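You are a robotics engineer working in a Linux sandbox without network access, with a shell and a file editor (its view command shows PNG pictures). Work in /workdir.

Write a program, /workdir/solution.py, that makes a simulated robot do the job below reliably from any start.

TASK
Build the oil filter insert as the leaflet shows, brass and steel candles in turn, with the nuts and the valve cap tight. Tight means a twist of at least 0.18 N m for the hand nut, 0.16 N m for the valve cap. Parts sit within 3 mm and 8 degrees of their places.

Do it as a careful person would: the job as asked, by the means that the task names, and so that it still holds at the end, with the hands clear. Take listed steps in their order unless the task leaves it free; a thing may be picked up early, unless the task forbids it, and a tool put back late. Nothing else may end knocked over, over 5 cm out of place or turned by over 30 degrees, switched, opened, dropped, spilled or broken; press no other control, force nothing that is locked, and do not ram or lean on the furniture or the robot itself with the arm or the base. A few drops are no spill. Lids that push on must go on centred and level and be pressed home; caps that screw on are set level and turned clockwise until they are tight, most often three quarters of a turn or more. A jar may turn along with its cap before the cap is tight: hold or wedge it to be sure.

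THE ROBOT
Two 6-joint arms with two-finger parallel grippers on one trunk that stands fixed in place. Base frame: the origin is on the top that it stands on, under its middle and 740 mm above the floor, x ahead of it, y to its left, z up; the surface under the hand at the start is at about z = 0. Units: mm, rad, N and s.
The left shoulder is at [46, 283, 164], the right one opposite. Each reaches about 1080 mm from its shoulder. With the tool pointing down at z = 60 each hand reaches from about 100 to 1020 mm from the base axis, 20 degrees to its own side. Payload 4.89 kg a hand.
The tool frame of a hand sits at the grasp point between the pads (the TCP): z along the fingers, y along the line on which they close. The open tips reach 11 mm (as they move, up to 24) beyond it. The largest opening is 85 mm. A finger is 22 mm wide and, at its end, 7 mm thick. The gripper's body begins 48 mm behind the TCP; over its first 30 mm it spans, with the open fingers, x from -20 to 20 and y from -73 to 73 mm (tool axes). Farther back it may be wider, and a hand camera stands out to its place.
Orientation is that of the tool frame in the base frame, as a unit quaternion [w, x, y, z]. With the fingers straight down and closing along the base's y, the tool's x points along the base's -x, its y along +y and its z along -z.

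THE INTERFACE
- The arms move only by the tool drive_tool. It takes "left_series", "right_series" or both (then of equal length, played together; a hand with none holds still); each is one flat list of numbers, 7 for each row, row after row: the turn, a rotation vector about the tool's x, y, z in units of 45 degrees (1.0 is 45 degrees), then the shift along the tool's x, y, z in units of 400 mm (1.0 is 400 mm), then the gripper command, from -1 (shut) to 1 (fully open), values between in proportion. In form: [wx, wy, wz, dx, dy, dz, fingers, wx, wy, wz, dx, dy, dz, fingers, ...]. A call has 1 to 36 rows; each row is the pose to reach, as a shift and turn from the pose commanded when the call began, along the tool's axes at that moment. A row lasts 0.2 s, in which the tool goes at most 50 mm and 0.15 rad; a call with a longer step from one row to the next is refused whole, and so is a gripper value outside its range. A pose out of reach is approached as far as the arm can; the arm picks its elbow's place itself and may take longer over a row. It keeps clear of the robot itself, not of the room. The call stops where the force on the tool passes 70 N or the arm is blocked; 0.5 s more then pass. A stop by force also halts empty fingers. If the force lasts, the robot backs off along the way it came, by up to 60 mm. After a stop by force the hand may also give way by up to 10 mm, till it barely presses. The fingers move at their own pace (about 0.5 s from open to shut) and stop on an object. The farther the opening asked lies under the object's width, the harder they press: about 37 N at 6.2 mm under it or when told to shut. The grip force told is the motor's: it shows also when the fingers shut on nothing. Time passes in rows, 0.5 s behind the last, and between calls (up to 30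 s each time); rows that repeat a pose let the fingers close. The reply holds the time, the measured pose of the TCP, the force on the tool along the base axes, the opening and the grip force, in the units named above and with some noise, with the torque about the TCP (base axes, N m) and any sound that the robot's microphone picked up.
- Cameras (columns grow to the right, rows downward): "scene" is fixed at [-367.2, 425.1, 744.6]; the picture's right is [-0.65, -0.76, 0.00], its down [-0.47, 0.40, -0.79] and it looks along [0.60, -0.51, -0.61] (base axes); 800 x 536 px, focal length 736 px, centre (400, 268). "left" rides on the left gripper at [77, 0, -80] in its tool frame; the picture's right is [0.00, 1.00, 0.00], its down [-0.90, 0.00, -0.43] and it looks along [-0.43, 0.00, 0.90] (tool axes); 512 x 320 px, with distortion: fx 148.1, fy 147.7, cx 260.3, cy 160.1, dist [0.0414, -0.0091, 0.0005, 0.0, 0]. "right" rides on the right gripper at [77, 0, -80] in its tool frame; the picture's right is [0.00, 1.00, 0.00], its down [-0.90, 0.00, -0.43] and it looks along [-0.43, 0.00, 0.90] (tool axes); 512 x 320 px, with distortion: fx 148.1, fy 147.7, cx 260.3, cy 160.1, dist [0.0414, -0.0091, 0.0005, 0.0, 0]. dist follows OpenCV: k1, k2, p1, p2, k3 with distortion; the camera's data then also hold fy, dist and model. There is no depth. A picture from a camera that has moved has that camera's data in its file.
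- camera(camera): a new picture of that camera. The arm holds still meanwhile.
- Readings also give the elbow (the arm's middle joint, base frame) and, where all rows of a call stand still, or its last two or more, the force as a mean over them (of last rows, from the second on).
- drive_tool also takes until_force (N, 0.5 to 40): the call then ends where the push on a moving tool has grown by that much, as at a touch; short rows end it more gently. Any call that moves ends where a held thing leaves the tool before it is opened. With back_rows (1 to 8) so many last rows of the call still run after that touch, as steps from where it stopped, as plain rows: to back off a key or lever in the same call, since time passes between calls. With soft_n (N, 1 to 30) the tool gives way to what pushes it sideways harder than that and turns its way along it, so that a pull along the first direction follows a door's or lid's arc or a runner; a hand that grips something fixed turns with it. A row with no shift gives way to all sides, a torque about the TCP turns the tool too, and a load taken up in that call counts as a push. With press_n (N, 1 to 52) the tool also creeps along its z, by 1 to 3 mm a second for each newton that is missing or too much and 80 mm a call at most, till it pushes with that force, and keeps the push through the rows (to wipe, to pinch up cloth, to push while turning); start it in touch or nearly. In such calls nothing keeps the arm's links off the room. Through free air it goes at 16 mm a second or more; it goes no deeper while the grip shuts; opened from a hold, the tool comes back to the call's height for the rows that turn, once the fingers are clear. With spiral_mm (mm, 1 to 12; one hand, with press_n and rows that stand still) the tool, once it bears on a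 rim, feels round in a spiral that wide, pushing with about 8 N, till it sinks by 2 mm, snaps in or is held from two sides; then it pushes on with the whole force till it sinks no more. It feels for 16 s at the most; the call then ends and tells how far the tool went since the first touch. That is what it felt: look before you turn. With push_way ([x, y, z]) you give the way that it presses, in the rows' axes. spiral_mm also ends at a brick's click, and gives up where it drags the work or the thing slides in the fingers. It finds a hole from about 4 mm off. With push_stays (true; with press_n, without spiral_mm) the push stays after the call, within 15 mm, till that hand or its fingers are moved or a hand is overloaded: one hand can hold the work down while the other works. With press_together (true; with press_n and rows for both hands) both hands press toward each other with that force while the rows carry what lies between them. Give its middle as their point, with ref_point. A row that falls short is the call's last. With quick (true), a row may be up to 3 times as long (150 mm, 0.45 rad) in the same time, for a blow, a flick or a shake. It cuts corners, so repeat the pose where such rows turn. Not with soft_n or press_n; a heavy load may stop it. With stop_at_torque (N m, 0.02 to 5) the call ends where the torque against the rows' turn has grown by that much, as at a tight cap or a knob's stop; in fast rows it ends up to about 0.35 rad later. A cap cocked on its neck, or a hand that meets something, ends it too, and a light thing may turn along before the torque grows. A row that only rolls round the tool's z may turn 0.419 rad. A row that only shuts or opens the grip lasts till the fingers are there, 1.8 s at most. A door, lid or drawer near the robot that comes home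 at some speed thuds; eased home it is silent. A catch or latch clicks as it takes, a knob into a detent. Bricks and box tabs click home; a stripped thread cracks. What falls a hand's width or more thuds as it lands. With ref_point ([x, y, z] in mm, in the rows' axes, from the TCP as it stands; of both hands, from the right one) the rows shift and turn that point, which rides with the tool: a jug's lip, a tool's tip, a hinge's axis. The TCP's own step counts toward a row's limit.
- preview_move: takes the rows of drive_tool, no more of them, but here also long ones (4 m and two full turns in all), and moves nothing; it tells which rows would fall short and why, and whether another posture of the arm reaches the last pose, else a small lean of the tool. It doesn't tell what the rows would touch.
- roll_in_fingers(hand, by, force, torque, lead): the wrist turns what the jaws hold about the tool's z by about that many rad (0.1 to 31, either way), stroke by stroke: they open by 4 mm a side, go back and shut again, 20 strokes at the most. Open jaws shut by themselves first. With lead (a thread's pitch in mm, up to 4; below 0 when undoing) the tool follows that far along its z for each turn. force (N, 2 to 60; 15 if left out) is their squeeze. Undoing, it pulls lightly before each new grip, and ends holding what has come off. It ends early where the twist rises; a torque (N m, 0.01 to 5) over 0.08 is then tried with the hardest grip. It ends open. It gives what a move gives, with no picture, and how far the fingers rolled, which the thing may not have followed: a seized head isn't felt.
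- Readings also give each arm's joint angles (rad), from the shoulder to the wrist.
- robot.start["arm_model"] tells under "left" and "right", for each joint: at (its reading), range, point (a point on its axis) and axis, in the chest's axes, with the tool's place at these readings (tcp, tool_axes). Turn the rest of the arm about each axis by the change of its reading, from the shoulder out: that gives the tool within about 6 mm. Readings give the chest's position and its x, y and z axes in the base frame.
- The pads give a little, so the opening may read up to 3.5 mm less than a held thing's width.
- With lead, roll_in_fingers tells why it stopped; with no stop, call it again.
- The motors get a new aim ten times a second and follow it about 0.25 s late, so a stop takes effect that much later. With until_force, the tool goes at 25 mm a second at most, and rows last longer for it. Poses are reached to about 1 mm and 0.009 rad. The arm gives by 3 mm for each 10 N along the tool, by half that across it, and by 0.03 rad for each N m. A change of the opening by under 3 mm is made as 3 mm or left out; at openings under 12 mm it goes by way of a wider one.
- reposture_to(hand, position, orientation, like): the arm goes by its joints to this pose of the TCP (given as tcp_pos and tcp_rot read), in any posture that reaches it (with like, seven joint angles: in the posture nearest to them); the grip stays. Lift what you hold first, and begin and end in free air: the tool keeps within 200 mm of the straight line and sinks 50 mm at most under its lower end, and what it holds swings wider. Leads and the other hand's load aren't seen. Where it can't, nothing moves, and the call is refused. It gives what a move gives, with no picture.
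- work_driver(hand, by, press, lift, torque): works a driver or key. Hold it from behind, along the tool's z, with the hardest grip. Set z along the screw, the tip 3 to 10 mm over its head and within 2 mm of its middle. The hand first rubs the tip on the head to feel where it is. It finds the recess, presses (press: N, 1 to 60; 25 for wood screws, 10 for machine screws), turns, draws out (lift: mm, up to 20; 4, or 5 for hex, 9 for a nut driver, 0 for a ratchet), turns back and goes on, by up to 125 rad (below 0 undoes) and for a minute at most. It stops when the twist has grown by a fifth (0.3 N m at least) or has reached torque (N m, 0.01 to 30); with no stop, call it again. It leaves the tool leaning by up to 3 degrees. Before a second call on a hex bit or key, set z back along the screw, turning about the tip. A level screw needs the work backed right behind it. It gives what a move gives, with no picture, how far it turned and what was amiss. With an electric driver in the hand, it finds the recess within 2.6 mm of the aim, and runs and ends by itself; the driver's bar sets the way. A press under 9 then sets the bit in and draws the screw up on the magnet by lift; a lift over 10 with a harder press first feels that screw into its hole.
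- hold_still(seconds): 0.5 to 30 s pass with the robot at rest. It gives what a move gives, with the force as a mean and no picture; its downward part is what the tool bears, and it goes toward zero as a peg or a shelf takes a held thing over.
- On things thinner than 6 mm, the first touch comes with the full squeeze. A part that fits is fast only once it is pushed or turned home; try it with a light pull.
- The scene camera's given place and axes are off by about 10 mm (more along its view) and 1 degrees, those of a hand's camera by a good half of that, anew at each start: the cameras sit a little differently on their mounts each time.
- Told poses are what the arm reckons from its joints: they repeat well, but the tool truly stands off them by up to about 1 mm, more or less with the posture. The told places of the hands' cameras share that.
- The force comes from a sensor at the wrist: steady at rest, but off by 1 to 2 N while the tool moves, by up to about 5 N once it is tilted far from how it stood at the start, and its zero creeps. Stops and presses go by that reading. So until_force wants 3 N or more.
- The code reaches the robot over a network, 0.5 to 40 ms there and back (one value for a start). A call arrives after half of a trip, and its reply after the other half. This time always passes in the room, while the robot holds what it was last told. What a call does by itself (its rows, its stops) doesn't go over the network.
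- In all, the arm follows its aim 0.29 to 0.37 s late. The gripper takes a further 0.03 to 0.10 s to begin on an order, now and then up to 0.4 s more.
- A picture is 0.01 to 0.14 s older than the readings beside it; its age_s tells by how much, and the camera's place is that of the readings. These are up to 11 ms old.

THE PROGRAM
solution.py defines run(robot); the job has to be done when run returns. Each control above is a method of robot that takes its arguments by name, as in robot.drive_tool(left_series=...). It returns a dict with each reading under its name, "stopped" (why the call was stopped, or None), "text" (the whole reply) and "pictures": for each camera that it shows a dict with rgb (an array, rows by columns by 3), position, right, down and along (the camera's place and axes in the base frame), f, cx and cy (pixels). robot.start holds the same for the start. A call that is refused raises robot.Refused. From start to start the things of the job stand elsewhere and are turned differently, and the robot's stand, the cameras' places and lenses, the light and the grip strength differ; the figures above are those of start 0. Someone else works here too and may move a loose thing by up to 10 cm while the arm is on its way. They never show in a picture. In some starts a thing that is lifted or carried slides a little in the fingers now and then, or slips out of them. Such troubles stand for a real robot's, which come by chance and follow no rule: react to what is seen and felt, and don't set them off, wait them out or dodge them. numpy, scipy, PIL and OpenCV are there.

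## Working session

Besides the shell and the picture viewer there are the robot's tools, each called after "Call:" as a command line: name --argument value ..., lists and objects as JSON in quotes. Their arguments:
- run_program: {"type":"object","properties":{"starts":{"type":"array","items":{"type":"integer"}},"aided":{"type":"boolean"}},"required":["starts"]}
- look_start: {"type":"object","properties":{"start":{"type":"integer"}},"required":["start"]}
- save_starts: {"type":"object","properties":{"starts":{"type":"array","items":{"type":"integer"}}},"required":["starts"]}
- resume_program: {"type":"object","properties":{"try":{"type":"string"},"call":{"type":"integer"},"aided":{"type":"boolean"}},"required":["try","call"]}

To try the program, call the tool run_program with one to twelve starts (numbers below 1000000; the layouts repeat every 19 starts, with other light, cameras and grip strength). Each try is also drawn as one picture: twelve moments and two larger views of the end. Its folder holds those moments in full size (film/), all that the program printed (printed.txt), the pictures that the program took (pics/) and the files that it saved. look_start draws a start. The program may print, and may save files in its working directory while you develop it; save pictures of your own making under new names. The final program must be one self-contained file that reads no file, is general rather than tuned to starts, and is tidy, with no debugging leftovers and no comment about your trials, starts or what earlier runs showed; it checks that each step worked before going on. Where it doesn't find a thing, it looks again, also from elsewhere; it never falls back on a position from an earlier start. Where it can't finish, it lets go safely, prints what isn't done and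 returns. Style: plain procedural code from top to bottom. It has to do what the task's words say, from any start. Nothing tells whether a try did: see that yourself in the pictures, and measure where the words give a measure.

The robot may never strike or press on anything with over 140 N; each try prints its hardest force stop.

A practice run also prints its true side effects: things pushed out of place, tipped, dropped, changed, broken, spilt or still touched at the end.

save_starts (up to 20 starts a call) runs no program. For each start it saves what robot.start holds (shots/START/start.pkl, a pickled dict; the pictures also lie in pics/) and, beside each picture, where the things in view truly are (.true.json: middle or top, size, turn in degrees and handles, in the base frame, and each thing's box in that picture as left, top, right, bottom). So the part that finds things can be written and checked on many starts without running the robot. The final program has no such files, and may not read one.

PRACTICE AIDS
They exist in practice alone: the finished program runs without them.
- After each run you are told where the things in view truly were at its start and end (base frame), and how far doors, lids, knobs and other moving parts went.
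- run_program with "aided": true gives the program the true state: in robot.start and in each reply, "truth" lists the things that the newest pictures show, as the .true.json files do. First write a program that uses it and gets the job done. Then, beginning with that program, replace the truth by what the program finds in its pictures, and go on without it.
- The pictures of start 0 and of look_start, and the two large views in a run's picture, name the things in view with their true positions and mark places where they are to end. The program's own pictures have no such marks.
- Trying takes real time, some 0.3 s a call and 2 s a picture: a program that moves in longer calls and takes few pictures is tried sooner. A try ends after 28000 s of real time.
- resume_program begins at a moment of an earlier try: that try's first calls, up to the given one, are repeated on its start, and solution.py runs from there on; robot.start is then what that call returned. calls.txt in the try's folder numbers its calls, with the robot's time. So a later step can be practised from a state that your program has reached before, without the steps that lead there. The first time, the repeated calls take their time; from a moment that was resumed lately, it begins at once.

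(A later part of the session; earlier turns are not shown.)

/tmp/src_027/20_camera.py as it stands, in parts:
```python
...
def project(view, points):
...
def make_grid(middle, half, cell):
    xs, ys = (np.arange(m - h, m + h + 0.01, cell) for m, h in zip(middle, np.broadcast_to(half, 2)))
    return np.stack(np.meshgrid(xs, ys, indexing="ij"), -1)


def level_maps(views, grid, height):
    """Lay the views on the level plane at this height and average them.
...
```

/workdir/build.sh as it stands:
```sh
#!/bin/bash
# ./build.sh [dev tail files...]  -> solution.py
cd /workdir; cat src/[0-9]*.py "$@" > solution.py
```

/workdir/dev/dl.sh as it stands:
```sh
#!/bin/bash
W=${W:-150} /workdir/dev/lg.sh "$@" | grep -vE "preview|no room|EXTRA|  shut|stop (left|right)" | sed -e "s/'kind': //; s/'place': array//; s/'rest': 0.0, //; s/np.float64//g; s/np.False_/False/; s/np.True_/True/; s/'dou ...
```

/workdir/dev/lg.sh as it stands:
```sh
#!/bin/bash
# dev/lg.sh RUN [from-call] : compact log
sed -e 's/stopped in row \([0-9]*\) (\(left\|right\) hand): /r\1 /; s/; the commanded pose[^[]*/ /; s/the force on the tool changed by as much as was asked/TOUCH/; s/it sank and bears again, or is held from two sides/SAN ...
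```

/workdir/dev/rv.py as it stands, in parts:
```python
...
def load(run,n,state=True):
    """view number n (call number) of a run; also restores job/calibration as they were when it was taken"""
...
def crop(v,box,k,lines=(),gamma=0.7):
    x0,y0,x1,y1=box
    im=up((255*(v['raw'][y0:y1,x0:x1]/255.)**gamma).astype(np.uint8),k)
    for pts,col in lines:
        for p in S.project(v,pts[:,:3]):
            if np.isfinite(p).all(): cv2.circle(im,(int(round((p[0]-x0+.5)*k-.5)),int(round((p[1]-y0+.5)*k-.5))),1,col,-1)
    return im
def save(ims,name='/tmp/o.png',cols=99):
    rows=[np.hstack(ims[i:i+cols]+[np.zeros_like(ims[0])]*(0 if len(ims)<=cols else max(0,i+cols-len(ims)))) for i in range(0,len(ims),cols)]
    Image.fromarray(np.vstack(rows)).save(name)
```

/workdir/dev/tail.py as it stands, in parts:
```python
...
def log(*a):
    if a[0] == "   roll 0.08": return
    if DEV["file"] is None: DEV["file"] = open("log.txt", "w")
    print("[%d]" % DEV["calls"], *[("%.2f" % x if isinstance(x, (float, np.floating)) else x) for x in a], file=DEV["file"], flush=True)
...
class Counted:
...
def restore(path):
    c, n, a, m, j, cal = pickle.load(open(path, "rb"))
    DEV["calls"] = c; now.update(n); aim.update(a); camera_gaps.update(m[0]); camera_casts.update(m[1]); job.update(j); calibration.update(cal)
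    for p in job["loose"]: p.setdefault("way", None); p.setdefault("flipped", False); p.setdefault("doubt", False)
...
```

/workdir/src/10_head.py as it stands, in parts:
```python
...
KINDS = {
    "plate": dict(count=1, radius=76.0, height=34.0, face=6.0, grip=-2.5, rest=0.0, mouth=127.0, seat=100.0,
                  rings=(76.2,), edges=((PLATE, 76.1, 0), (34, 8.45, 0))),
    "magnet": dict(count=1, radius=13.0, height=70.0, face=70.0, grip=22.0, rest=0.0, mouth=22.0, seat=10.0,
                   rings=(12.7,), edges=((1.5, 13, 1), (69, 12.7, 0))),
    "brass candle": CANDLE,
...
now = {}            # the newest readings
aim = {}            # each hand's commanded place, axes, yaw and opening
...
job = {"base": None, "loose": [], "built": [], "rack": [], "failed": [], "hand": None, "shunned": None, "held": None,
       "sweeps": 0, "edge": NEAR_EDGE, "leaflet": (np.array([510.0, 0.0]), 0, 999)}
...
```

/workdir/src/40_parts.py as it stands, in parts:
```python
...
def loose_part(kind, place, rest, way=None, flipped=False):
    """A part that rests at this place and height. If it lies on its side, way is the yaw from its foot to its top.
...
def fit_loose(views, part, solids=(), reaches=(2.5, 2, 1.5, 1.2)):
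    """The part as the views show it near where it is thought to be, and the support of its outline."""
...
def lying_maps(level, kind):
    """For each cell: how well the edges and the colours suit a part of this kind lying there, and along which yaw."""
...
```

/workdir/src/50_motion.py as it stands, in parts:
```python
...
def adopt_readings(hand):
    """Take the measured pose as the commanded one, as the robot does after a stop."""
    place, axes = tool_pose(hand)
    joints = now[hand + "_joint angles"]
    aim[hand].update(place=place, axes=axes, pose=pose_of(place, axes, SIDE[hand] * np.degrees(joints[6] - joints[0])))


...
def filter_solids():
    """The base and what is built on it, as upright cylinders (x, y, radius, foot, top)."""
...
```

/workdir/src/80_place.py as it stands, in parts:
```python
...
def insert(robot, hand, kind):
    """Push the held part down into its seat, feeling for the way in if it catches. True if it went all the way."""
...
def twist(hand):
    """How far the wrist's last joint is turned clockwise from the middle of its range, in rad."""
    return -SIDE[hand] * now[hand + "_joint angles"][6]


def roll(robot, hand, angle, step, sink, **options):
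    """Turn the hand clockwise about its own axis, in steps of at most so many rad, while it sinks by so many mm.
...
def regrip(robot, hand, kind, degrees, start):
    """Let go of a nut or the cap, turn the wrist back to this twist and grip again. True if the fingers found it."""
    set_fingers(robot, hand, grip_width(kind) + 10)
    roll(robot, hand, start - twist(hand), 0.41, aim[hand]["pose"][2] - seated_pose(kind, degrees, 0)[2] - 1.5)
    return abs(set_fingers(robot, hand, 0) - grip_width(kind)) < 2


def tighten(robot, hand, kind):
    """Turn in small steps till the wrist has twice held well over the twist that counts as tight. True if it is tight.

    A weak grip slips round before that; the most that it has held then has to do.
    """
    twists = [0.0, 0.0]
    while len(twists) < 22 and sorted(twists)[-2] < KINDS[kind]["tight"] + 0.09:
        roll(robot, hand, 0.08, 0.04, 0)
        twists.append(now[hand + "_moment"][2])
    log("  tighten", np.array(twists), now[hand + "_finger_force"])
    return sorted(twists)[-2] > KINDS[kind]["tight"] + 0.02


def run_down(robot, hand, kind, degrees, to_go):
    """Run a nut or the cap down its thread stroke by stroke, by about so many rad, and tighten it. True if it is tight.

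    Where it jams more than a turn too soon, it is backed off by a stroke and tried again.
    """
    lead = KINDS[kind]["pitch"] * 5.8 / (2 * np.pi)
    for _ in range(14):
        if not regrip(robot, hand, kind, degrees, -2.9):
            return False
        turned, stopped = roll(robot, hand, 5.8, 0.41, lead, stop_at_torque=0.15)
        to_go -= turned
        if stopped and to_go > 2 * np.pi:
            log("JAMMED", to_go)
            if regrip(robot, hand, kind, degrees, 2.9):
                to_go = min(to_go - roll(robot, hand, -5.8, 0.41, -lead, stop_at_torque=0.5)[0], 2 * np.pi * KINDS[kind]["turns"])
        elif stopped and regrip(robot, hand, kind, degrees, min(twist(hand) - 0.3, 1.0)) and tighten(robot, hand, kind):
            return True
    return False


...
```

```bash
cd /workdir; dev/dl.sh 029_start7 790 2700 | grep -vE "roll|seen|off |first" | cut -c1-190 | head -70; ls runs/029_start7 | grep -v "^v\|^cp"; 
```

```text
[790] grasp nut [178.49 270.03] None right [159.31 0. 0. ] 38.00 score 11.38 refused 0
[796] shut 25.50 19.70 [ 1.02 -0. 27.7 ]
[798] place nut 240 164 gap 13.70
[800] held nut [-0.14 0.2 -0.52 -0.01 -0.03 0. ] 0.57 other [ 0.15 -0.02 8.74 -0.05 -0.06 0. ] 0.43
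[800] filter [ 0.54 -0.09 0.06] 0.60
[850] tighten [ 0. 0. 0.1 0.04 0. 0.08 0.19 0.12 0.13 0.08 0.01 -0.02 0.13 0.19 0.13 0.1 0.06 0.02 0.02 0.19 0.14 0.13] 19.80
[877] tighten [ 0. 0. 0.09 -0.09 -0.01 0.07 0.16 0.19 0.15 0.13 0.09 0. -0.03 0.08 0.13 0.12 0.08 0.07 0.03 -0.05 0.15 0.17] 19.40
[904] tighten [ 0. 0. 0.03 0.02 0.17 0.15 0.11 0.09 0.05 -0.02 0.1 0.21 0.14 0.1 0.09 0.04 -0.04 0.16 0.15 0.15 0.1 0.07] 19.70
[931] tighten [ 0. 0. 0.06 0.02 0.04 0.12 0.15 0.19 0.15 0.12 0.06 -0.09 -0.01 0.09 0.21 0.13 0.12 0.07 0.04 -0.01 0.14 0.17] 19.60
[958] tighten [ 0. 0. 0.04 0.05 0.09 0.09 0.02 -0.02 0.1 0.15 0.2 0.11 0.12 0.05 0.04 -0.04 0.13 0.13 0.15 0.11 0.07 0. ] 20.20
[985] tighten [ 0. 0. 0.06 0.07 0.12 0.09 0.06 -0.01 0.07 0.1 0.21 0.16 0.13 0.07 0.04 -0.03 0.1 0.21 0.15 0.11 0.05 0.02] 20.20
[989] seated nut [388.19 -33.5 110. ] 0.70
[989] filter [0.48 0.07 0.29] 0.74
[992] filter [-0.13 0.47 -0.43] 0.80
[1014] tighten [ 0. 0. 0.16 0.14 0.14 0.11 0.06 0.03 0.09 0.25 0.17 0.12 0.09 0.06 -0.04 0.13 0.21 0.16 0.13 0.07 0.03 0.06] 19.40
[1020] filter [ 0.07 0.43 -0.16] 0.68
[1042] tighten [ 0. 0. 0.02 0.04 0.15 0.16 0.12 0.08 0.05 -0.01 0.1 0.15 0.08 0.11 0.07 0. 0.02 0.19 0.16 0.11 0.08 0.07] 19.90
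[1069] tighten [ 0. 0. -0.05 0.12 0.16 0.07 0.11 0.06 0.03 0.01 0.16 0.15 0.12 0.04 0.04 -0.06 0.11 0.23 0.17 0.13 0.08 0.02] 19.60
[1096] tighten [ 0. 0. -0.02 0.09 0.23 0.11 0.12 0.08 0.01 -0.02 0.16 0.16 0.12 0.08 0.02 0.01 0.06 0.19 0.17 0.11 0.09 0.04] 19.70
[1123] tighten [ 0. 0. 0.01 0.07 0.22 0.15 0.13 0.07 -0.1 -0.02 0.11 0.17 0.11 0.06 0.06 -0.02 0.07 0.18 0.18 0.14 0.07 0.04] 19.60
[1150] tighten [ 0. 0. 0.02 0.03 0.19 0.18 0.13 0.08 0.04 -0.05 0.06 0.19 0.13 0.11 0.05 0.01 0.01 0.18 0.15 0.12 0.08 0.07] 20.10
[1177] tighten [ 0. 0. 0.04 0.02 0.12 0.18 0.13 0.1 0.05 -0.01 0.04 0.19 0.16 0.1 0.01 -0.01 -0.06 0.12 0.16 0.16 0.12 0. ] 19.40
[1204] tighten [ 0. 0. 0.04 -0.03 0.1 0.19 0.12 0.08 0.05 0.01 0. 0.17 0.17 0.11 0.09 0.02 -0.03 0.08 0.19 0.14 0.11 0.06] 19.50
[1231] tighten [ 0. 0. 0.02 -0.04 0.09 0.19 0.14 0.11 0.06 -0.01 -0.01 0.13 0.14 0.12 0.07 0.05 -0.02 0.1 0.2 0.13 0.13 0.05] 20.00
[1258] tighten [ 0. 0. 0.05 0.01 0.06 0.18 0.14 0.11 0.06 -0.03 -0.06 0.11 0.1 0.11 0.07 0.06 -0.07 0.06 0.2 0.14 0.11 0.06] 19.90
[1285] tighten [ 0. 0. 0.02 -0.01 0.05 0.16 0.15 0.11 0.04 0.01 -0.04 0.1 0.19 0.13 0.09 0.05 0.02 0.01 0.19 0.15 0.13 0.06] 19.90
[1312] tighten [ 0. 0. 0.02 0.01 0.14 0.17 0.1 0.07 0.05 -0.02 0.05 0.17 0.14 0.1 0.07 0.01 -0.07 0.15 0.18 0.12 0.09 0.05] 19.20
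[1339] tighten [ 0. 0. -0.02 -0.02 0.08 0.19 0.14 0.11 0.05 0. -0.02 0.15 0.15 0.09 0.08 0.02 -0.04 0.08 0.21 0.13 0.08 0.06] 19.70
[1366] tighten [ 0. 0. 0.04 -0.01 0.08 0.15 0.11 0.05 0.04 0. 0.01 0.15 0.16 0.12 0.07 0.02 -0.05 0.1 0.16 0.13 0.11 0.04] 20.00
[1393] tighten [ 0. 0. 0. -0.05 0.09 0.18 0.14 0.1 0.07 0.01 -0.03 0.17 0.14 0.09 0.1 0.05 0.01 0.06 0.21 0.14 0.11 0.06] 19.70
[1420] tighten [ 0. 0. 0.02 -0.03 0.09 0.19 0.13 0.08 0.04 0.01 0. 0.15 0.14 0.12 0.08 0.06 -0.02 0.07 0.19 0.12 0.09 0.06] 20.00
[1426] filter [-1.24 0.04 -1.04] 0.68
[1448] tighten [ 0. 0. 0.1 0.08 0.02 0.04 0.19 0.15 0.12 0.07 0.01 -0.04 0.08 0.18 0.13 0.1 0.06 0.04 -0.03 0.18 0.17 0.14] 19.70
[1475] tighten [ 0. 0. 0.04 -0.05 0.13 0.17 0.12 0.07 0.05 0.04 0.08 0.19 0.16 0.12 0.05 0.01 -0.05 0.13 0.2 0.14 0.11 0.06] 19.60
[1502] tighten [ 0. 0. -0.01 0.01 0.17 0.15 0.12 0.1 0.05 0. 0.08 0.19 0.13 0.12 0.07 0.02 -0.03 0.14 0.19 0.13 0.09 0.06] 19.60
[1529] tighten [ 0. 0. 0.06 -0.03 0.14 0.2 0.14 0.09 0.06 0.02 0.08 0.19 0.16 0.12 0.09 0.02 -0.04 0.12 0.21 0.15 0.09 0.06] 20.30
[1535] filter [ 0.13 -0.85 0.16] 0.69
[1557] tighten [ 0. 0. 0.2 0.17 0.13 0.08 0.03 -0.01 0.12 0.15 0.13 0.09 0.05 0.03 0. 0.18 0.13 0.14 0.07 0.04 0.01 0.08] 19.90
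[1584] tighten [ 0. 0. 0.01 0.06 0.17 0.15 0.13 0.05 0.03 -0.03 0.1 0.2 0.12 0.11 0.06 0.03 0.02 0.16 0.14 0.12 0.12 0.05] 19.70
[1611] tighten [ 0. 0. -0.02 0.07 0.18 0.14 0.1 0.04 0.03 -0.03 0.17 0.17 0.13 0.06 0.06 0.03 0.02 0.16 0.14 0.12 0.07 0.03] 19.80
[1638] tighten [ 0. 0. -0.01 0.08 0.19 0.14 0.11 0.07 0.05 -0.02 0.14 0.19 0.17 0.11 0.05 0.03 0.06 0.19 0.15 0.11 0.07 0.01] 19.80
[1665] tighten [ 0. 0. 0.02 -0.03 0.1 0.2 0.16 0.09 0.03 0.02 -0.01 0.15 0.13 0.14 0.09 0.04 0. 0.07 0.22 0.17 0.13 0.07] 19.70
[1668] == checkpoint cp17.pkl clock 2163.40 real 5570
[1670] grasp poppet [325.28 390.61] None left [3.57 0. 0. ] 28.00 score 11.62 refused 0
[1676] shut 16.10 20.10 [-0.43 0. 32.6 ]
[1678] place poppet None 6 gap 21.60
[1681] INJECT poppet 6 [328.1 222.1 189.8] [('valve pop', [431.0, 261.0, 8.0], 180)]
[1683] DROPPED
[1695] found poppet [428.46 260.31] 0.00 None 0.84
[1695] stock: missing {}
[1707] attitude poppet [0.38 0.62] [221.19 0.49 227.72 0.48 41.91 0.45]
[1707] inspected {'poppet', ([429.99, 260.6 ]), 'way': None, 'flipped': True, }
[1708] grasp poppet [429.99 260.6 ] None left [85.97 55. 0. ] 28.00 score 9.10 refused 0
[1714] shut 15.70 20.00 [ 2.12 -0. 18.69]
[1719] set down {'poppet', ([440., 300.]), 'way': (61.97), 'flipped': False, } [
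[1734] attitude poppet [0.33 0.25] [61.82 0.55 63.71 0.51 58.14 0.5 ]
[1734] inspected {'poppet', ([440.17, 299.47]), 'way': (61.82), 'flipped': False, 
[1735] grasp poppet [440.17 299.47] 61.82 left [61.82 55. 0. ] 28.00 score 8.30 refused 0
[1742] shut 15.70 19.20 [ 2.33 -0. 32.01]
[1746] set down {'poppet', ([440., 300.]), 'way': None, 'flipped': False, } [432.29 285.41 27.53 6
[1761] attitude poppet [0.65 0.29] [310.08 0.39 317.45 0.38 44.57 0.37]
[1761] inspected {'poppet', ([440.48, 300.61]), 'way': None, 'flipped': False, }
[1762] grasp poppet [440.48 300.61] None left [-127.94 0. 0. ] 28.00 score 14.10 refused 0
[1768] shut 16.10 19.30 [ 0.16 0. 33.6 ]
[1770] place poppet None -124 gap 21.00
[1772] held poppet [ 0.1 0.05 0.41 -0. 0.08 0. ] 0.48 other [ 0.1 0.05 0.41 -0. 0.08 0. ] 0
[1772] filter [-0.61 0.38 -0.34] 0.68
[1778] filter [-0.07 -0.18 -0.06] 0.65
[1778] == checkpoint cp18.pkl clock 2335.80 real 5730
[1779] grasp spring [466.37 171.92] None left [-115.18 0. 0. ] 28.00 score 14.27 refused 0
calls.txt
film
film.png
log.txt
pics
printed.txt
solution.py
```

```bash
cd /workdir; for d in runs/02[5789]_start*; do echo "$(basename $d) $(grep -h 'tighten' $d/log.txt | awk '{print $NF}' | sort -n | sed -n '1p;$p' | tr '\n' ' ') n=$(grep -c tighten $d/log.txt)"; done
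```

```text
025_start20 26.70 27.10  n=7
025_start23 40.10 41.00  n=7
025_start27 21.60 22.20  n=7
025_start29  n=0
025_start32 30.40 31.20  n=6
025_start33 24.30 25.10  n=7
025_start34 33.70 34.10  n=7
025_start35 26.40 27.20  n=7
025_start36 26.50 27.30  n=7
025_start37  n=0
027_start38 32.30 33.40  n=7
027_start40 21.20 23.20  n=7
027_start41 35.20 35.90  n=6
027_start43 31.20 32.00  n=7
027_start44 32.10 33.00  n=7
027_start45 27.80 28.50  n=7
027_start47 29.40 30.10  n=7
027_start48  n=0
027_start51 31.10 32.00  n=7
027_start56 39.60 40.20  n=6
028_start0  n=0
028_start1  n=0
028_start3  n=0
028_start4  n=0
028_start6  n=0
028_start8  n=0
029_start0 36.30 37.10  n=7
029_start11  n=0
029_start12 25.90 28.30  n=7
029_start14 22.60 25.40  n=7
029_start16  n=0
029_start17 39.60 39.90  n=2
029_start2 26.30 27.00  n=6
029_start5  n=0
029_start7 19.20 20.30  n=35
029_start9 28.30 31.20  n=7
```

```bash
cd /workdir; cat runs/029_start7/printed.txt | head; head -5 runs/029_start7/calls.txt
```

```text
The filter insert is built; its nuts and cap are tight.
1 3.8 s drive_tool
2 7.0 s drive_tool
3 7.0 s preview_move
4 11.9 s drive_tool
5 11.9 s camera
```

```bash
cd /workdir; for r in 025_start27 027_start40 029_start14 025_start33 029_start0; do echo == $r; dev/dl.sh $r | grep tighten | cut -c1-170; done; dev/dl.sh 029_start7 1779 | grep -vE "seen|off |first" | tail -22 | cut -c1-170
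```

```text
== 025_start27
[460] tighten [0. 0.23 0.24 0.2 0.15 0.09 0.02 0.14 0.26 0.22 0.17 0.14 0.08 0. 0.2 0.28 0.23 0.16 0.1 0.08] 22.10
[512] tighten [0. 0.15 0.1 0.06 0.12 0.26 0.27] 21.80
[576] tighten [0. 0.17 0.15 0.11 0.08 0.24 0.23 0.16 0.16 0.12 0.05 0.1 0.27 0.19 0.19 0.16 0.09 0.02 0.16 0.29] 21.90
[604] tighten [0. 0.29 0.22 0.18 0.15 0.09 0.02 0.19 0.29 0.2 0.2 0.12 0.06 0.09 0.26 0.24 0.2 0.16 0.09 0.07] 22.20
[615] tighten [0. 0.09 0.25 0.25] 21.90
[642] tighten [0. 0.11 0.04 0.21 0.25 0.19 0.17 0.12 0.08 0.1 0.25 0.22 0.21 0.16 0.11 0.04 0.18 0.3 0.23 0.19] 21.60
[713] tighten [0. 0.14 0.19 0.21 0.25 0.28] 21.90
== 027_start40
[445] tighten [0. 0. 0.21 0.27 0.29] 22.90
[510] tighten [0. 0. 0.22 0.19 0.16 0.12 0.04 0.18 0.25 0.31 0.21 0.19 0.14 0.09 0.1 0.24 0.26 0.2 0.16 0.12 0.08 0.16] 22.80
[582] tighten [0. 0. 0.17 0.14 0.08 0.16 0.31 0.25 0.2 0.15 0.11 0.03 0.19 0.3 ] 23.20
[600] tighten [0. 0. 0.15 0.3 0.26 0.18 0.17 0.14 0.08 0.2 0.34] 22.40
[616] tighten [0. 0. 0.3 0.2 0.18 0.15 0.1 0.11 0.26 0.29] 22.60
[633] tighten [0. 0. 0.18 0.33 0.25 0.22 0.17 0.12 0.03 0.22 0.27] 23.00
[707] tighten [0. 0. 0.16 0.19 0.23 0.24 0.27 0.31] 21.20
== 029_start14
[709] tighten [0. 0. 0.15 0.11 0.08 0.12 0.26 0.25 0.2 0.15 0.09 0.01 0.16 0.34 0.22 0.2 0.13 0.09 0.05 0.21 0.28] 25.10
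[774] tighten [0. 0. 0.18 0.13 0.07 0.01 0.17 0.28 0.24 0.19 0.11 0.03 0.1 0.19 0.22 0.18 0.14 0.09 0.04 0.13 0.28] 24.40
[903] tighten [0. 0. 0.13 0.1 0.01 0.09 0.23 0.21 0.17 0.12 0.06 0. 0.17 0.28 0.2 0.15 0.11 0.05 0.03 0.19 0.24 0.18] 25.10
[932] tighten [0. 0. 0.22 0.2 0.12 0.08 0.03 0.11 0.25 0.22 0.19 0.12 0.07 0. 0.15 0.26 0.2 0.14 0.1 0.06 0.02 0.19] 24.90
[960] tighten [ 0. 0. 0.14 0.1 0.03 0.08 0.22 0.23 0.18 0.13 0.05 -0.06 0.16 0.23 0.19 0.14 0.09 0.05 0.04 0.18 0.23 0.15] 24.70
[988] tighten [ 0. 0. 0.02 0.1 0.24 0.21 0.17 0.11 0.06 -0.03 0.15 0.27 0.19 0.14 0.11 0.04 0.07 0.21 0.2 0.18 0.11 0.08] 25.40
[1178] tighten [ 0. 0. 0.19 0.12 -0.01 0.23 0.27 0.39] 22.60
== 025_start33
[428] tighten [0. 0.16 0.08 0.05 0.13 0.27 0.23 0.21 0.12 0.09 0.01 0.18 0.28 0.21 0.18 0.11 0.09 0.07 0.24 0.22] 24.70
[493] tighten [0. 0.17 0.09 0.04 0.13 0.22 0.21 0.19 0.13 0.09 0.01 0.15 0.28 0.2 0.18 0.13 0.06 0.05 0.21 0.13] 24.80
[571] tighten [0. 0.14 0.09 0.05 0.13 0.29 0.22 0.18 0.13 0.09 0. 0.16 0.17 0.22 0.18 0.12 0.06 0.02 0.13 0.24] 24.60
[599] tighten [0. 0.22 0.21 0.13 0.1 0.02 0.13 0.26 0.24 0.1 0.11 0.08 0. 0.17 0.29 0.2 0.16 0.1 0.03 0.07] 24.60
[626] tighten [0. 0.1 0.02 0.17 0.31 0.22 0.16 0.12 0.07 0.08 0.23 0.24 0.2 0.16 0.1 0.05 0.12 0.25 0.23 0.18] 24.30
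[653] tighten [0. 0.24 0.19 0.16 0.12 0.05 0.13 0.25 0.22 0.19 0.15 0.09 0.01 0.18 0.23 0.21 0.16 0.12 0.06 0.08] 24.50
[751] tighten [0. 0.24 0.17 0.09 0.19 0.3 0.29] 25.10
== 029_start0
[844] tighten [0. 0. 0.3 0.4] 36.30
[894] tighten [0. 0. 0.35 0.24 0.18 0.2 0.38] 36.90
[945] tighten [0. 0. 0.15 0.16 0.24 0.37 0.35] 36.80
[956] tighten [0. 0. 0.47 0.43] 36.50
[969] tighten [0. 0. 0.26 0.2 0.07 0.27 0.47] 36.40
[981] tighten [0. 0. 0.29 0.16 0.08 0.31] 36.90
[1090] tighten [0. 0. 0.12 0.16 0.23 0.27 0.31] 37.10
[1871] shut 33.60 19.40 [ 8.68 0. 25.13]
[1875] set down {'cap', ([440., 300.]), 'way': None, 'flipped': False, } [440.21 292.7 25.57 91.97
[1890] attitude cap [0.88 0.5 ] [ 48.78 0.33 49.7 0.32 141.19 0.3 ]
[1890] inspected {'cap', ([439.89, 300.09]), 'way': None, 'flipped': False, }
[1891] grasp cap [439.89 300.09] None left [-128.01 0. 0. ] 45.60 score 14.10 refused 0
[1897] shut 33.90 19.90 [-0.07 -0. 30.4 ]
[1899] place cap None 16 gap 14.90
[1901] held cap [ 0.14 0.07 0.45 -0. 0.03 0. ] 0.98 other [-0.09 -0.05 13.91 0.06 -0.01 0. ] 0.30
[1901] filter [ 0.15 -0.54 0.38] 0.72
[1904] roll 3.94 twist 2.90 [331.4 -27.4 156.6] [0.3, 3.0, 4.3] 0.07 33.60 19.60 None
[1906] roll -5.80 twist -2.91 [331.1 -27.4 151.4] [0.7, 1.4, 0.9] 0.03 43.00 0.10 None
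[1908] roll 5.80 twist 2.90 [331.3 -27.4 149.7] [0.6, 1.5, 1.6] 0.06 33.60 19.70 None
[1910] roll -5.80 twist -2.91 [331.5 -27.5 152.8] [0.4, 1.3, 1.2] 0.02 44.10 0.10 None
[1912] roll 5.80 twist 2.90 [331.6 -27.5 151.5] [0.6, 1.9, 1.6] 0.06 33.60 19.30 None
[1914] roll -5.79 twist -2.90 [331.3 -27.7 152.2] [0.0, 1.2, 1.3] 0.03 44.10 0.00 None
[1916] roll 5.80 twist 0.21 [331.5 -27.4 151.7] [0.9, 1.1, 1.8] -0.20 33.20 19.40 r10 the torque grew by the amount asked 
[1918] roll -0.27 twist -0.09 [331.5 -27.5 152.6] [0.3, 0.9, 0.9] 0.02 43.80 0.20 None
[1924] tighten [0. 0. 0.2 0.15 0.12 0.28 0.31] 19.40
[1928] seated cap [331.18 -27.79 120. ] 0.86
[1928] filter [0.16 0.51 0.1 ] 0.68
[1929] end clock 2595.00 real 6115
[1929] == checkpoint cpend.pkl clock 2595.00 real 6115
```

```bash
cd /workdir; cat > dev/x.py <<'EOF'
def nut_turn(robot):
    tr = robot.camera(camera="left").get("truth") or []
    return [(t["centre"], {k: v for k, v in t.items() if k not in ("name", "centre", "size", "box", "handles", "tilt")}) for t in tr if "nut" in t["name"] and t["centre"][2] > 100]
def run(robot):
    restore("/workdir/runs/029_start7/cp14.pkl"); now.update(robot.start); robot = Counted(robot)
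    hand = job["hand"] = "left"; aim[hand]["width"] = 0.0; adopt_readings(hand)
    def say(tag): log(tag, "tw %.2f" % twist(hand), "M %.2f" % now[hand + "_moment"][2], now[hand + "_width"], nut_turn(robot))
    say("begin")
    roll(robot, hand, 3.6, 0.41, 0.7); say("fast")
    regrip(robot, hand, "nut", 0, -2.9); say("regrip")
    for k in range(34):
        roll(robot, hand, 0.08, 0.04, 0); say("step")
    for k in range(2):
        regrip(robot, hand, "nut", 0, -2.9); roll(robot, hand, 3.0, 0.085, 0); say("slow stroke")
    for k in range(3):
        regrip(robot, hand, "nut", 0, -2.9); roll(robot, hand, 5.8, 0.41, 0); say("fast stroke")
    regrip(robot, hand, "nut", 0, 0)
    r = robot.roll_in_fingers(hand=hand, by=3.0, force=60, torque=0.3, lead=1.25); now.update(r); log(r["text"][:600]); say("rif")
EOF
./build.sh dev/tail.py dev/x.py; sed -n 664,669p runs/029_start7/calls.txt
```

```text
664 1019.7 s drive_tool
665 1020.8 s drive_tool
666 1024.4 s drive_tool
667 1025.4 s drive_tool
668 1028.8 s drive_tool
669 1029.8 s drive_tool
```

Call:
resume_program --try "029_start7" --call 667 --aided true

```text
start 7: the program ran to its end; ended at 1142 s after 105 calls; force stops 0; side effects: none; picture: runs/030_start7/film.png
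truly, at the start (base frame, mm): filter base middle [333.0, -28.0, 63.0], turned -95.0 degrees; magnet core middle [210.0, -47.0, 35.0], turned 121.0 degrees; brass filter candle middle [200.0, 76.0, 50.0], turned -69.0 degrees; steel filter candle middle [190.0, -104.0, 50.0], turned -84.0 degrees; brass filter candle middle [272.0, 84.0, 50.0], turned -71.0 degrees; steel filter candle middle [271.0, -141.0, 50.0], turned -59.0 degrees; brass filter candle middle [354.0, 126.0, 50.0], turned -94.0 degrees; steel filter candle middle [432.0, -154.0, 50.0], turned -105.0 degrees; spacer tube middle [509.0, 167.0, 39.0], turned -60.0 degrees; thick washer middle [478.0, 44.0, 16.0], turned -91.0 degrees; spacer tube middle [420.0, 164.0, 39.0], turned -75.0 degrees; thick washer middle [478.0, -10.0, 16.0], turned -91.0 degrees; spacer tube middle [344.0, 166.0, 39.0], turned -74.0 degrees; thick washer middle [477.0, -65.0, 16.0], turned -91.0 degrees; filter top plate middle [207.0, -296.0, 17.0], turned -75.0 degrees; valve poppet middle [326.0, 391.0, 8.0], turned -108.0 degrees
truly, at the end (base frame, mm): filter base middle [333.0, -28.0, 63.0], turned -95.0 degrees; brass filter candle middle [282.0, -4.0, 59.0], turned 102.0 degrees; steel filter candle middle [279.0, -42.0, 60.0], turned -31.0 degrees; brass filter candle middle [379.0, 4.0, 60.0], turned -36.0 degrees; steel filter candle middle [348.0, 26.0, 59.0], turned -151.0 degrees; thick washer middle [310.0, 23.0, 108.0], turned -88.0 degrees; spacer tube middle [310.0, 23.0, 61.0], turned -58.0 degrees; thick washer middle [301.0, -73.0, 108.0], turned -131.0 degrees; thick washer middle [388.0, -33.0, 108.0], turned 60.0 degrees; filter top plate middle [333.0, -28.0, 117.0], turned -96.0 degrees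; valve spring middle [467.0, 172.0, 10.0], turned -127.0 degrees; hand nut middle [180.0, 270.0, 7.0], turned -40.0 degrees; hand nut middle [309.0, 23.0, 117.0], turned -123.0 degrees; hand nut middle [331.0, 233.0, 7.0], turned 138.0 degrees; wooden rest middle [478.0, -11.0, 7.0], turned -91.0 degrees; leaflet middle [628.0, -111.0, 133.0], turned -91.0 degrees
```

```bash
cd /workdir; grep -v "   roll" runs/030_start7/log.txt | sed -e "s/\[(\[[0-9., ]*\], //" | cut -c1-420 | awk '{printf "%s | ", $0} NR%3==0{print ""}' | sed -e "s/\[[0-9]*\] //g; s/'//g"
```

```text
begin tw -2.90 M 0.00 25.20 | fast tw 0.70 M 0.00 25.20 | regrip tw -2.90 M -0.02 25.20 | 
step tw -2.82 M 0.00 25.20 | step tw -2.74 M 0.00 25.20 | step tw -2.66 M -0.01 25.20 | 
step tw -2.58 M 0.01 25.20 | step tw -2.50 M 0.00 25.20 | step tw -2.43 M 0.01 25.20 | 
step tw -2.35 M 0.00 25.20 | step tw -2.27 M -0.01 25.20 | step tw -2.19 M 0.00 25.20 | 
step tw -2.11 M 0.01 25.20 | step tw -2.02 M 0.02 25.20 | step tw -1.94 M 0.03 25.20 | 
step tw -1.87 M 0.05 25.20 | step tw -1.79 M 0.06 25.20 | step tw -1.71 M 0.10 25.20 | 
step tw -1.63 M 0.12 25.20 | step tw -1.55 M 0.18 25.20 | step tw -1.48 M 0.23 25.50 | 
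step tw -1.39 M 0.14 25.50 | step tw -1.31 M 0.02 25.90 | step tw -1.23 M 0.05 25.90 | 
step tw -1.15 M 0.05 25.50 | step tw -1.07 M 0.00 25.20 | step tw -0.99 M 0.19 25.20 | 
step tw -0.91 M 0.18 25.50 | step tw -0.83 M 0.14 25.90 | step tw -0.75 M 0.09 25.90 | 
step tw -0.67 M 0.08 25.90 | step tw -0.59 M 0.00 25.50 | step tw -0.51 M 0.02 25.20 | 
step tw -0.43 M 0.21 25.20 | step tw -0.36 M 0.18 25.50 | step tw -0.27 M 0.08 25.90 | 
step tw -0.19 M 0.11 25.90 | slow stroke tw 0.10 M 0.19 25.20 | slow stroke tw 0.09 M 0.16 25.20 | 
fast stroke tw 2.90 M 0.15 25.90 | fast stroke tw 2.90 M 0.14 25.90 | fast stroke tw 2.89 M 0.14 25.90 | 
EXTRA {fingers rolled: 3.002, strokes: 3} | clock: 1142.3 | left_tcp_pos: [308.7, 23.0, 137.5] | 
left_tcp_rot: [-0.002, 0.728, 0.686, 0.0] | left_wrist_force: [0.0, 0.4, -0.5] | left_mean force: [-0.02, 0.67, -0.59] | 
left_moment: [-0.05, 0.01, -0.02] | left_width: 39.2 | left_finger_force: 0.1 | 
left_joint angles: [0.721, 0.044, 0.0, 2.089, 2.128, 1.571, -0.909] | left_elbow: [69.0, 403.0, 588.8] | right_tcp_pos: [411.4, -221.9, 619.8] | 
right_tcp_rot: [-0.001, -0.002, 1.0, 0.001] | right_wrist_force: [-0.9, -0.5, -0.6] | right_mean force: [-0.76, -0.41, -0.53] | 
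right_moment: [0.04, -0.1, -0.05] | right_width: 30.8 | right_finger_force: 0.1 | 
right_joint angles: [0.17 | rif tw 0.91 M -0.02 39.20 | 
```

```bash
cd /workdir; cat > dev/x.py <<'EOF'
def run(robot):
    restore("/workdir/runs/029_start7/cp14.pkl"); now.update(robot.start); robot = Counted(robot)
    for c in ("left", "scene", "right"):
        tr = robot.camera(camera=c).get("truth") or []
        log(c, len(tr), [t["name"][:8] for t in tr], [t for t in tr if "nut" in t["name"]][:3])
EOF
./build.sh dev/tail.py dev/x.py
```

```text
(no output)
```

Call:
resume_program --try "029_start7" --call 667 --aided true

```text
start 7: the program ran to its end; ended at 1025 s after 3 calls; force stops 0; side effects: cf nut1 is still touched; picture: runs/031_start7/film.png
truly, at the start (base frame, mm): filter base middle [333.0, -28.0, 63.0], turned -95.0 degrees; magnet core middle [210.0, -47.0, 35.0], turned 121.0 degrees; brass filter candle middle [200.0, 76.0, 50.0], turned -69.0 degrees; steel filter candle middle [190.0, -104.0, 50.0], turned -84.0 degrees; brass filter candle middle [272.0, 84.0, 50.0], turned -71.0 degrees; steel filter candle middle [271.0, -141.0, 50.0], turned -59.0 degrees; brass filter candle middle [354.0, 126.0, 50.0], turned -94.0 degrees; steel filter candle middle [432.0, -154.0, 50.0], turned -105.0 degrees; spacer tube middle [509.0, 167.0, 39.0], turned -60.0 degrees; thick washer middle [478.0, 44.0, 16.0], turned -91.0 degrees; spacer tube middle [420.0, 164.0, 39.0], turned -75.0 degrees; thick washer middle [478.0, -10.0, 16.0], turned -91.0 degrees; spacer tube middle [344.0, 166.0, 39.0], turned -74.0 degrees; thick washer middle [477.0, -65.0, 16.0], turned -91.0 degrees; filter top plate middle [207.0, -296.0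, 17.0], turned -75.0 degrees; valve poppet middle [326.0, 391.0, 8.0], turned -108.0 degrees
truly, at the end (base frame, mm): filter base middle [333.0, -28.0, 63.0], turned -95.0 degrees; brass filter candle middle [282.0, -4.0, 60.0], turned 102.0 degrees; steel filter candle middle [279.0, -42.0, 60.0], turned -31.0 degrees; brass filter candle middle [379.0, 4.0, 60.0], turned -36.0 degrees; steel filter candle middle [372.0, -68.0, 60.0], turned -126.0 degrees; brass filter candle middle [338.0, -84.0, 60.0], turned 143.0 degrees; steel filter candle middle [348.0, 26.0, 60.0], turned -151.0 degrees; thick washer middle [310.0, 23.0, 108.0], turned -84.0 degrees; spacer tube middle [310.0, 23.0, 61.0], turned -58.0 degrees; thick washer middle [300.0, -73.0, 108.0], turned -132.0 degrees; thick washer middle [389.0, -33.0, 108.0], turned 60.0 degrees; filter top plate middle [333.0, -28.0, 117.0], turned -96.0 degrees; valve spring middle [467.0, 172.0, 10.0], turned -127.0 degrees; hand nut middle [180.0, 270.0, 7.0], turned -40.0 degrees; hand nut middle [310.0, 23.0, 118.0], turned 167.0 degrees; hand nut middle [331.0, 233.0, 7.0], turned 138.0 degrees
```

```bash
cd /workdir; cat runs/031_start7/log.txt | cut -c1-1100
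```

```text
[630] left 16 ['filter b', 'brass fi', 'steel fi', 'brass fi', 'steel fi', 'brass fi', 'steel fi', 'thick wa', 'spacer t', 'thick wa', 'thick wa', 'filter t', 'valve sp', 'hand nut', 'hand nut', 'hand nut'] [{'name': 'hand nut', 'centre': [180.0, 270.0, 7.0], 'size': [26.0, 26.0, 14.0], 'yaw': -40.0, 'tilt': 0, 'foot_top_z': [0.0, 14.0]}, {'name': 'hand nut', 'centre': [310.0, 23.0, 118.0], 'size': [26.0, 26.0, 14.0], 'yaw': 167.0, 'tilt': 0, 'foot_top_z': [111.0, 125.0]}, {'name': 'hand nut', 'centre': [331.0, 233.0, 7.0], 'size': [26.0, 26.0, 14.0], 'yaw': 138.0, 'tilt': 0, 'foot_top_z': [0.0, 14.0]}]
[631] scene 16 ['filter b', 'brass fi', 'steel fi', 'brass fi', 'steel fi', 'brass fi', 'steel fi', 'thick wa', 'spacer t', 'thick wa', 'thick wa', 'filter t', 'valve sp', 'hand nut', 'hand nut', 'hand nut'] [{'name': 'hand nut', 'centre': [180.0, 270.0, 7.0], 'size': [26.0, 26.0, 14.0], 'yaw': -40.0, 'tilt': 0, 'foot_top_z': [0.0, 14.0]}, {'name': 'hand nut', 'centre': [310.0, 23.0, 118.0], 'size': [26.0, 26.0, 14.0], 'yaw': 167.0, 'tilt': 0, 'foot_top_z': [111.0, 125.0]}, {'name': 'hand nut', 'centre': [331.0, 233.0, 7.0], 'size': [26.0, 26.0, 14.0], 'yaw': 138.0, 'tilt': 0, 'foot_top_z': [0.0, 14.0]}]
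[632] right 16 ['filter b', 'brass fi', 'steel fi', 'brass fi', 'steel fi', 'brass fi', 'steel fi', 'thick wa', 'spacer t', 'thick wa', 'thick wa', 'filter t', 'valve sp', 'hand nut', 'hand nut', 'hand nut'] [{'name': 'hand nut', 'centre': [180.0, 270.0, 7.0], 'size': [26.0, 26.0, 14.0], 'yaw': -40.0, 'tilt': 0, 'foot_top_z': [0.0, 14.0]}, {'name': 'hand nut', 'centre': [310.0, 23.0, 118.0], 'size': [26.0, 26.0, 14.0], 'yaw': 167.0, 'tilt': 0, 'foot_top_z': [111.0, 125.0]}, {'name': 'hand nut', 'centre': [331.0, 233.0, 7.0], 'size': [26.0, 26.0, 14.0], 'yaw': 138.0, 'tilt': 0, 'foot_top_z': [0.0, 14.0]}]
```

```bash
cd /workdir; grep -v "   roll" runs/030_start7/log.txt | head -4 | cut -c1-300; grep -n "def nut_turn" -A3 runs/030_start7/solution.py
```

```text
[630] begin tw -2.90 M 0.00 25.20 []
[632] fast tw 0.70 M 0.00 25.20 []
[636] regrip tw -2.90 M -0.02 25.20 []
[638] step tw -2.82 M 0.00 25.20 []
1676:def nut_turn(robot):
1677-    tr = robot.camera(camera="left").get("truth") or []
1678-    return [(t["centre"], {k: v for k, v in t.items() if k not in ("name", "centre", "size", "box", "handles", "tilt")}) for t in tr if "nut" in t["name"] and t["centre"][2] > 100]
1679-def run(robot):
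```

```bash
cd /workdir; cat > dev/x.py <<'EOF'
def nut_turn(robot):
    r = robot.camera(camera="scene")
    tr = r.get("truth") or []
    return len(tr), [t["yaw"] for t in tr if "nut" in t["name"] and t["centre"][2] > 100]
def run(robot):
    restore("/workdir/runs/029_start7/cp14.pkl"); now.update(robot.start); robot = Counted(robot)
    hand = job["hand"] = "left"; aim[hand]["width"] = 0.0; adopt_readings(hand)
    def say(tag): log(tag, "tw %.2f" % twist(hand), "M %.2f" % now[hand + "_moment"][2], nut_turn(robot))
    say("begin")
    roll(robot, hand, 3.6, 0.41, 0.7); say("fast")
    regrip(robot, hand, "nut", 0, -2.9); roll(robot, hand, 0.7, 0.1, 0); say("regrip")
    for k in range(22):
        roll(robot, hand, 0.08, 0.04, 0); say("step")
    for k in range(2):
        regrip(robot, hand, "nut", 0, -2.9); roll(robot, hand, 3.0, 0.085, 0); say("slow stroke")
    for k in range(3):
        regrip(robot, hand, "nut", 0, -2.9); roll(robot, hand, 5.8, 0.41, 0); say("fast stroke")
    regrip(robot, hand, "nut", 0, 0)
    r = robot.roll_in_fingers(hand=hand, by=3.0, force=60, torque=0.3, lead=1.25); now.update(r); log(r["stopped"], r["text"][-200:].replace("\n", " ")); say("rif")
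EOF
./build.sh dev/tail.py dev/x.py
```

```text
(no output)
```

Call:
resume_program --try "029_start7" --call 667 --aided true

```text
start 7: the program ran to its end; ended at 1131 s after 82 calls; force stops 0; side effects: none; picture: runs/032_start7/film.png
truly, at the start (base frame, mm): filter base middle [333.0, -28.0, 63.0], turned -95.0 degrees; magnet core middle [210.0, -47.0, 35.0], turned 121.0 degrees; brass filter candle middle [200.0, 76.0, 50.0], turned -69.0 degrees; steel filter candle middle [190.0, -104.0, 50.0], turned -84.0 degrees; brass filter candle middle [272.0, 84.0, 50.0], turned -71.0 degrees; steel filter candle middle [271.0, -141.0, 50.0], turned -59.0 degrees; brass filter candle middle [354.0, 126.0, 50.0], turned -94.0 degrees; steel filter candle middle [432.0, -154.0, 50.0], turned -105.0 degrees; spacer tube middle [509.0, 167.0, 39.0], turned -60.0 degrees; thick washer middle [478.0, 44.0, 16.0], turned -91.0 degrees; spacer tube middle [420.0, 164.0, 39.0], turned -75.0 degrees; thick washer middle [478.0, -10.0, 16.0], turned -91.0 degrees; spacer tube middle [344.0, 166.0, 39.0], turned -74.0 degrees; thick washer middle [477.0, -65.0, 16.0], turned -91.0 degrees; filter top plate middle [207.0, -296.0, 17.0], turned -75.0 degrees; valve poppet middle [326.0, 391.0, 8.0], turned -108.0 degrees
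truly, at the end (base frame, mm): filter base middle [333.0, -27.0, 63.0], turned -95.0 degrees; brass filter candle middle [282.0, -4.0, 59.0], turned 102.0 degrees; steel filter candle middle [279.0, -42.0, 60.0], turned -31.0 degrees; brass filter candle middle [379.0, 4.0, 60.0], turned -36.0 degrees; steel filter candle middle [372.0, -68.0, 60.0], turned -126.0 degrees; brass filter candle middle [337.0, -84.0, 60.0], turned 143.0 degrees; steel filter candle middle [348.0, 26.0, 59.0], turned -151.0 degrees; thick washer middle [309.0, 23.0, 108.0], turned -87.0 degrees; spacer tube middle [310.0, 23.0, 61.0], turned -58.0 degrees; thick washer middle [300.0, -73.0, 108.0], turned -132.0 degrees; thick washer middle [389.0, -33.0, 108.0], turned 60.0 degrees; filter top plate middle [333.0, -28.0, 117.0], turned -96.0 degrees; valve spring middle [467.0, 172.0, 10.0], turned -127.0 degrees; hand nut middle [180.0, 270.0, 7.0], turned -40.0 degrees; hand nut middle [309.0, 23.0, 117.0], turned -122.0 degrees; hand nut middle [331.0, 233.0, 7.0], turned 138.0 degrees
```

```bash
cd /workdir; grep -v "   roll" runs/032_start7/log.txt | cut -c1-320 | awk '{printf "%s | ", $0} NR%3==0{print ""}'
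```

```text
[630] begin tw -2.90 M 0.00 (16, [167.0]) | [632] fast tw 0.70 M 0.00 (16, [-38.0]) | [637] regrip tw -2.21 M 0.01 (16, [-78.0]) | 
[639] step tw -2.12 M 0.02 (16, [-83.0]) | [641] step tw -2.04 M 0.02 (16, [-87.0]) | [643] step tw -1.96 M 0.02 (16, [-91.0]) | 
[645] step tw -1.89 M 0.03 (16, [-96.0]) | [647] step tw -1.81 M 0.05 (16, [-100.0]) | [649] step tw -1.73 M 0.09 (16, [-105.0]) | 
[651] step tw -1.65 M 0.14 (16, [-109.0]) | [653] step tw -1.57 M 0.18 (16, [-114.0]) | [655] step tw -1.49 M 0.21 (16, [-117.0]) | 
[657] step tw -1.41 M 0.14 (16, [-117.0]) | [659] step tw -1.33 M 0.12 (16, [-117.0]) | [661] step tw -1.25 M 0.09 (16, [-117.0]) | 
[663] step tw -1.17 M 0.07 (16, [-117.0]) | [665] step tw -1.08 M 0.01 (16, [-117.0]) | [667] step tw -1.01 M 0.17 (16, [-117.0]) | 
[669] step tw -0.93 M 0.22 (16, [-118.0]) | [671] step tw -0.85 M 0.12 (16, [-118.0]) | [673] step tw -0.77 M 0.11 (16, [-119.0]) | 
[675] step tw -0.69 M 0.07 (16, [-119.0]) | [677] step tw -0.60 M 0.04 (16, [-119.0]) | [679] step tw -0.53 M 0.05 (16, [-119.0]) | 
[681] step tw -0.45 M 0.16 (16, [-119.0]) | [686] slow stroke tw 0.09 M 0.17 (16, [-120.0]) | [691] slow stroke tw 0.10 M 0.19 (16, [-120.0]) | 
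[696] fast stroke tw 2.90 M 0.08 (16, [-121.0]) | [701] fast stroke tw 2.90 M 0.14 (16, [-122.0]) | [706] fast stroke tw 2.89 M 0.12 (16, [-122.0]) | 
[710] EXTRA {'fingers rolled': 3.002, 'strokes': 3} | [710] None  0.0, 0.803, 0.799, 1.567, 0.169] right_elbow: [57.8, -413.0, 589.0] chest position: [0.0, -0.0, 164.0] chest axes: [[1.0, 0.0, 0.0], [0.0, 1.0, 0.0], [0.0, 0.0, 1.0]] fingers rolled: 3.002 strokes: 3 | [711] rif tw 0.91 M -0.02 (16, [-122.0]) | 
```

```bash
cd /workdir; python - <<'EOF'
import re
p='src/80_place.py'; s=open(p).read()
old=s[s.index('def tighten('):s.index('def run_down(')]
new='''def tighten(robot, hand, kind):
    """Turn in small steps till the wrist has twice held well over the twist that counts as tight. True if it is tight.

    A weak grip slips round before that; a brisk turn then gets the most out of it.
    """
    twists, tight = [0.0, 0.0], KINDS[kind]["tight"]
    while len(twists) < 26:
        roll(robot, hand, 0.07, 0.035, 0)
        twists.append(now[hand + "_moment"][2])
        if sorted(twists)[-2] > tight + 0.09:
            break
    else:
        roll(robot, hand, 2.9 - twist(hand), 0.41, 0, stop_at_torque=0.3)
    log("  tighten", np.array(twists), now[hand + "_finger_force"])
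    return max(twists) > tight


'''
s=s.replace(old,new).replace("regrip(robot, hand, kind, degrees, min(twist(hand) - 0.3, 1.0))","regrip(robot, hand, kind, degrees, -2.0)")
open(p,'w').write(s)
p='dev/tail.py'; s=open(p).read(); s=s.replace('"   roll 0.08"','"   roll 0.07"'); open(p,'w').write(s)
EOF
./build.sh dev/tail.py; ls runs/029_start17/v07[23]*.pkl; cat > /tmp/a.py <<'EOF'
import sys; sys.path.insert(0,'/workdir/dev')
from rv import *
S.log=lambda *a: print(*a)
run='029_start17'
ns=sorted(int(os.path.basename(p)[1:5]) for p in glob.glob(f'/workdir/runs/{run}/v*.pkl'))
vs=[load(run,n) for n in ns if 720<n<=732]
print(S.job['base'])
ims=[]
for v in vs:
    c=S.project(v,np.array([[246,-1,13.]]))[0].round().astype(int); c=np.clip(c,(30,30),(482,290))
    ims.append(crop(v,(c[0]-30,c[1]-30,c[0]+30,c[1]+30),4))
save(ims)
grid=S.make_grid((246,-1),60,1.5)
level=lambda h:S.level_maps(vs,grid,h)
e,c,w=S.lying_maps(level,'nut'); m=len(grid)//2
print(e[m-2:m+3,m-2:m+3],c[m,m],w[m,m])
for way in range(0,180,20):
    p,s=S.fit_loose(vs,S.loose_part('nut',np.array([246,-1.]),0.0,way),S.filter_solids(),(4,3,2,1.5,1.2)); print(way,p['place'],p['way'],s)
EOF
python /tmp/a.py
```

```text
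runs/029_start17/v0720.pkl
runs/029_start17/v0723.pkl
runs/029_start17/v0726.pkl
runs/029_start17/v0729.pkl
runs/029_start17/v0732.pkl
runs/029_start17/v0737.pkl
runs/029_start17/v0739.pkl
[ 313.96 -124.8   118.98]
[[0.16 0.15 0.17 0.18 0.18]
 [0.15 0.21 0.24 0.24 0.21]
 [0.16 0.2  0.22 0.22 0.2 ]
 [0.14 0.17 0.19 0.18 0.16]
 [0.13 0.16 0.18 0.18 0.17]] 1.0 105.0
0 [242.87   5.96] -5.745151504420965 0.25153770430912986
20 [243.22  -5.37] 21.996628204489003 0.2676218908128397
40 [244.41  -0.95] 90.3383607937088 0.5022297418832027
60 [244.45  -1.5 ] 95.6793936079703 0.5902388180467985
80 [244.46  -1.53] 96.96462802291575 0.6026238350209241
100 [244.54  -1.46] 98.64300040065086 0.6059024013254953
120 [244.59  -1.36] 99.8986014402197 0.5653793953868174
140 [244.58  -1.3 ] 100.98001737711624 0.5631035722745872
160 [246.11   5.44] 153.38700958211047 0.29665702065596217
```

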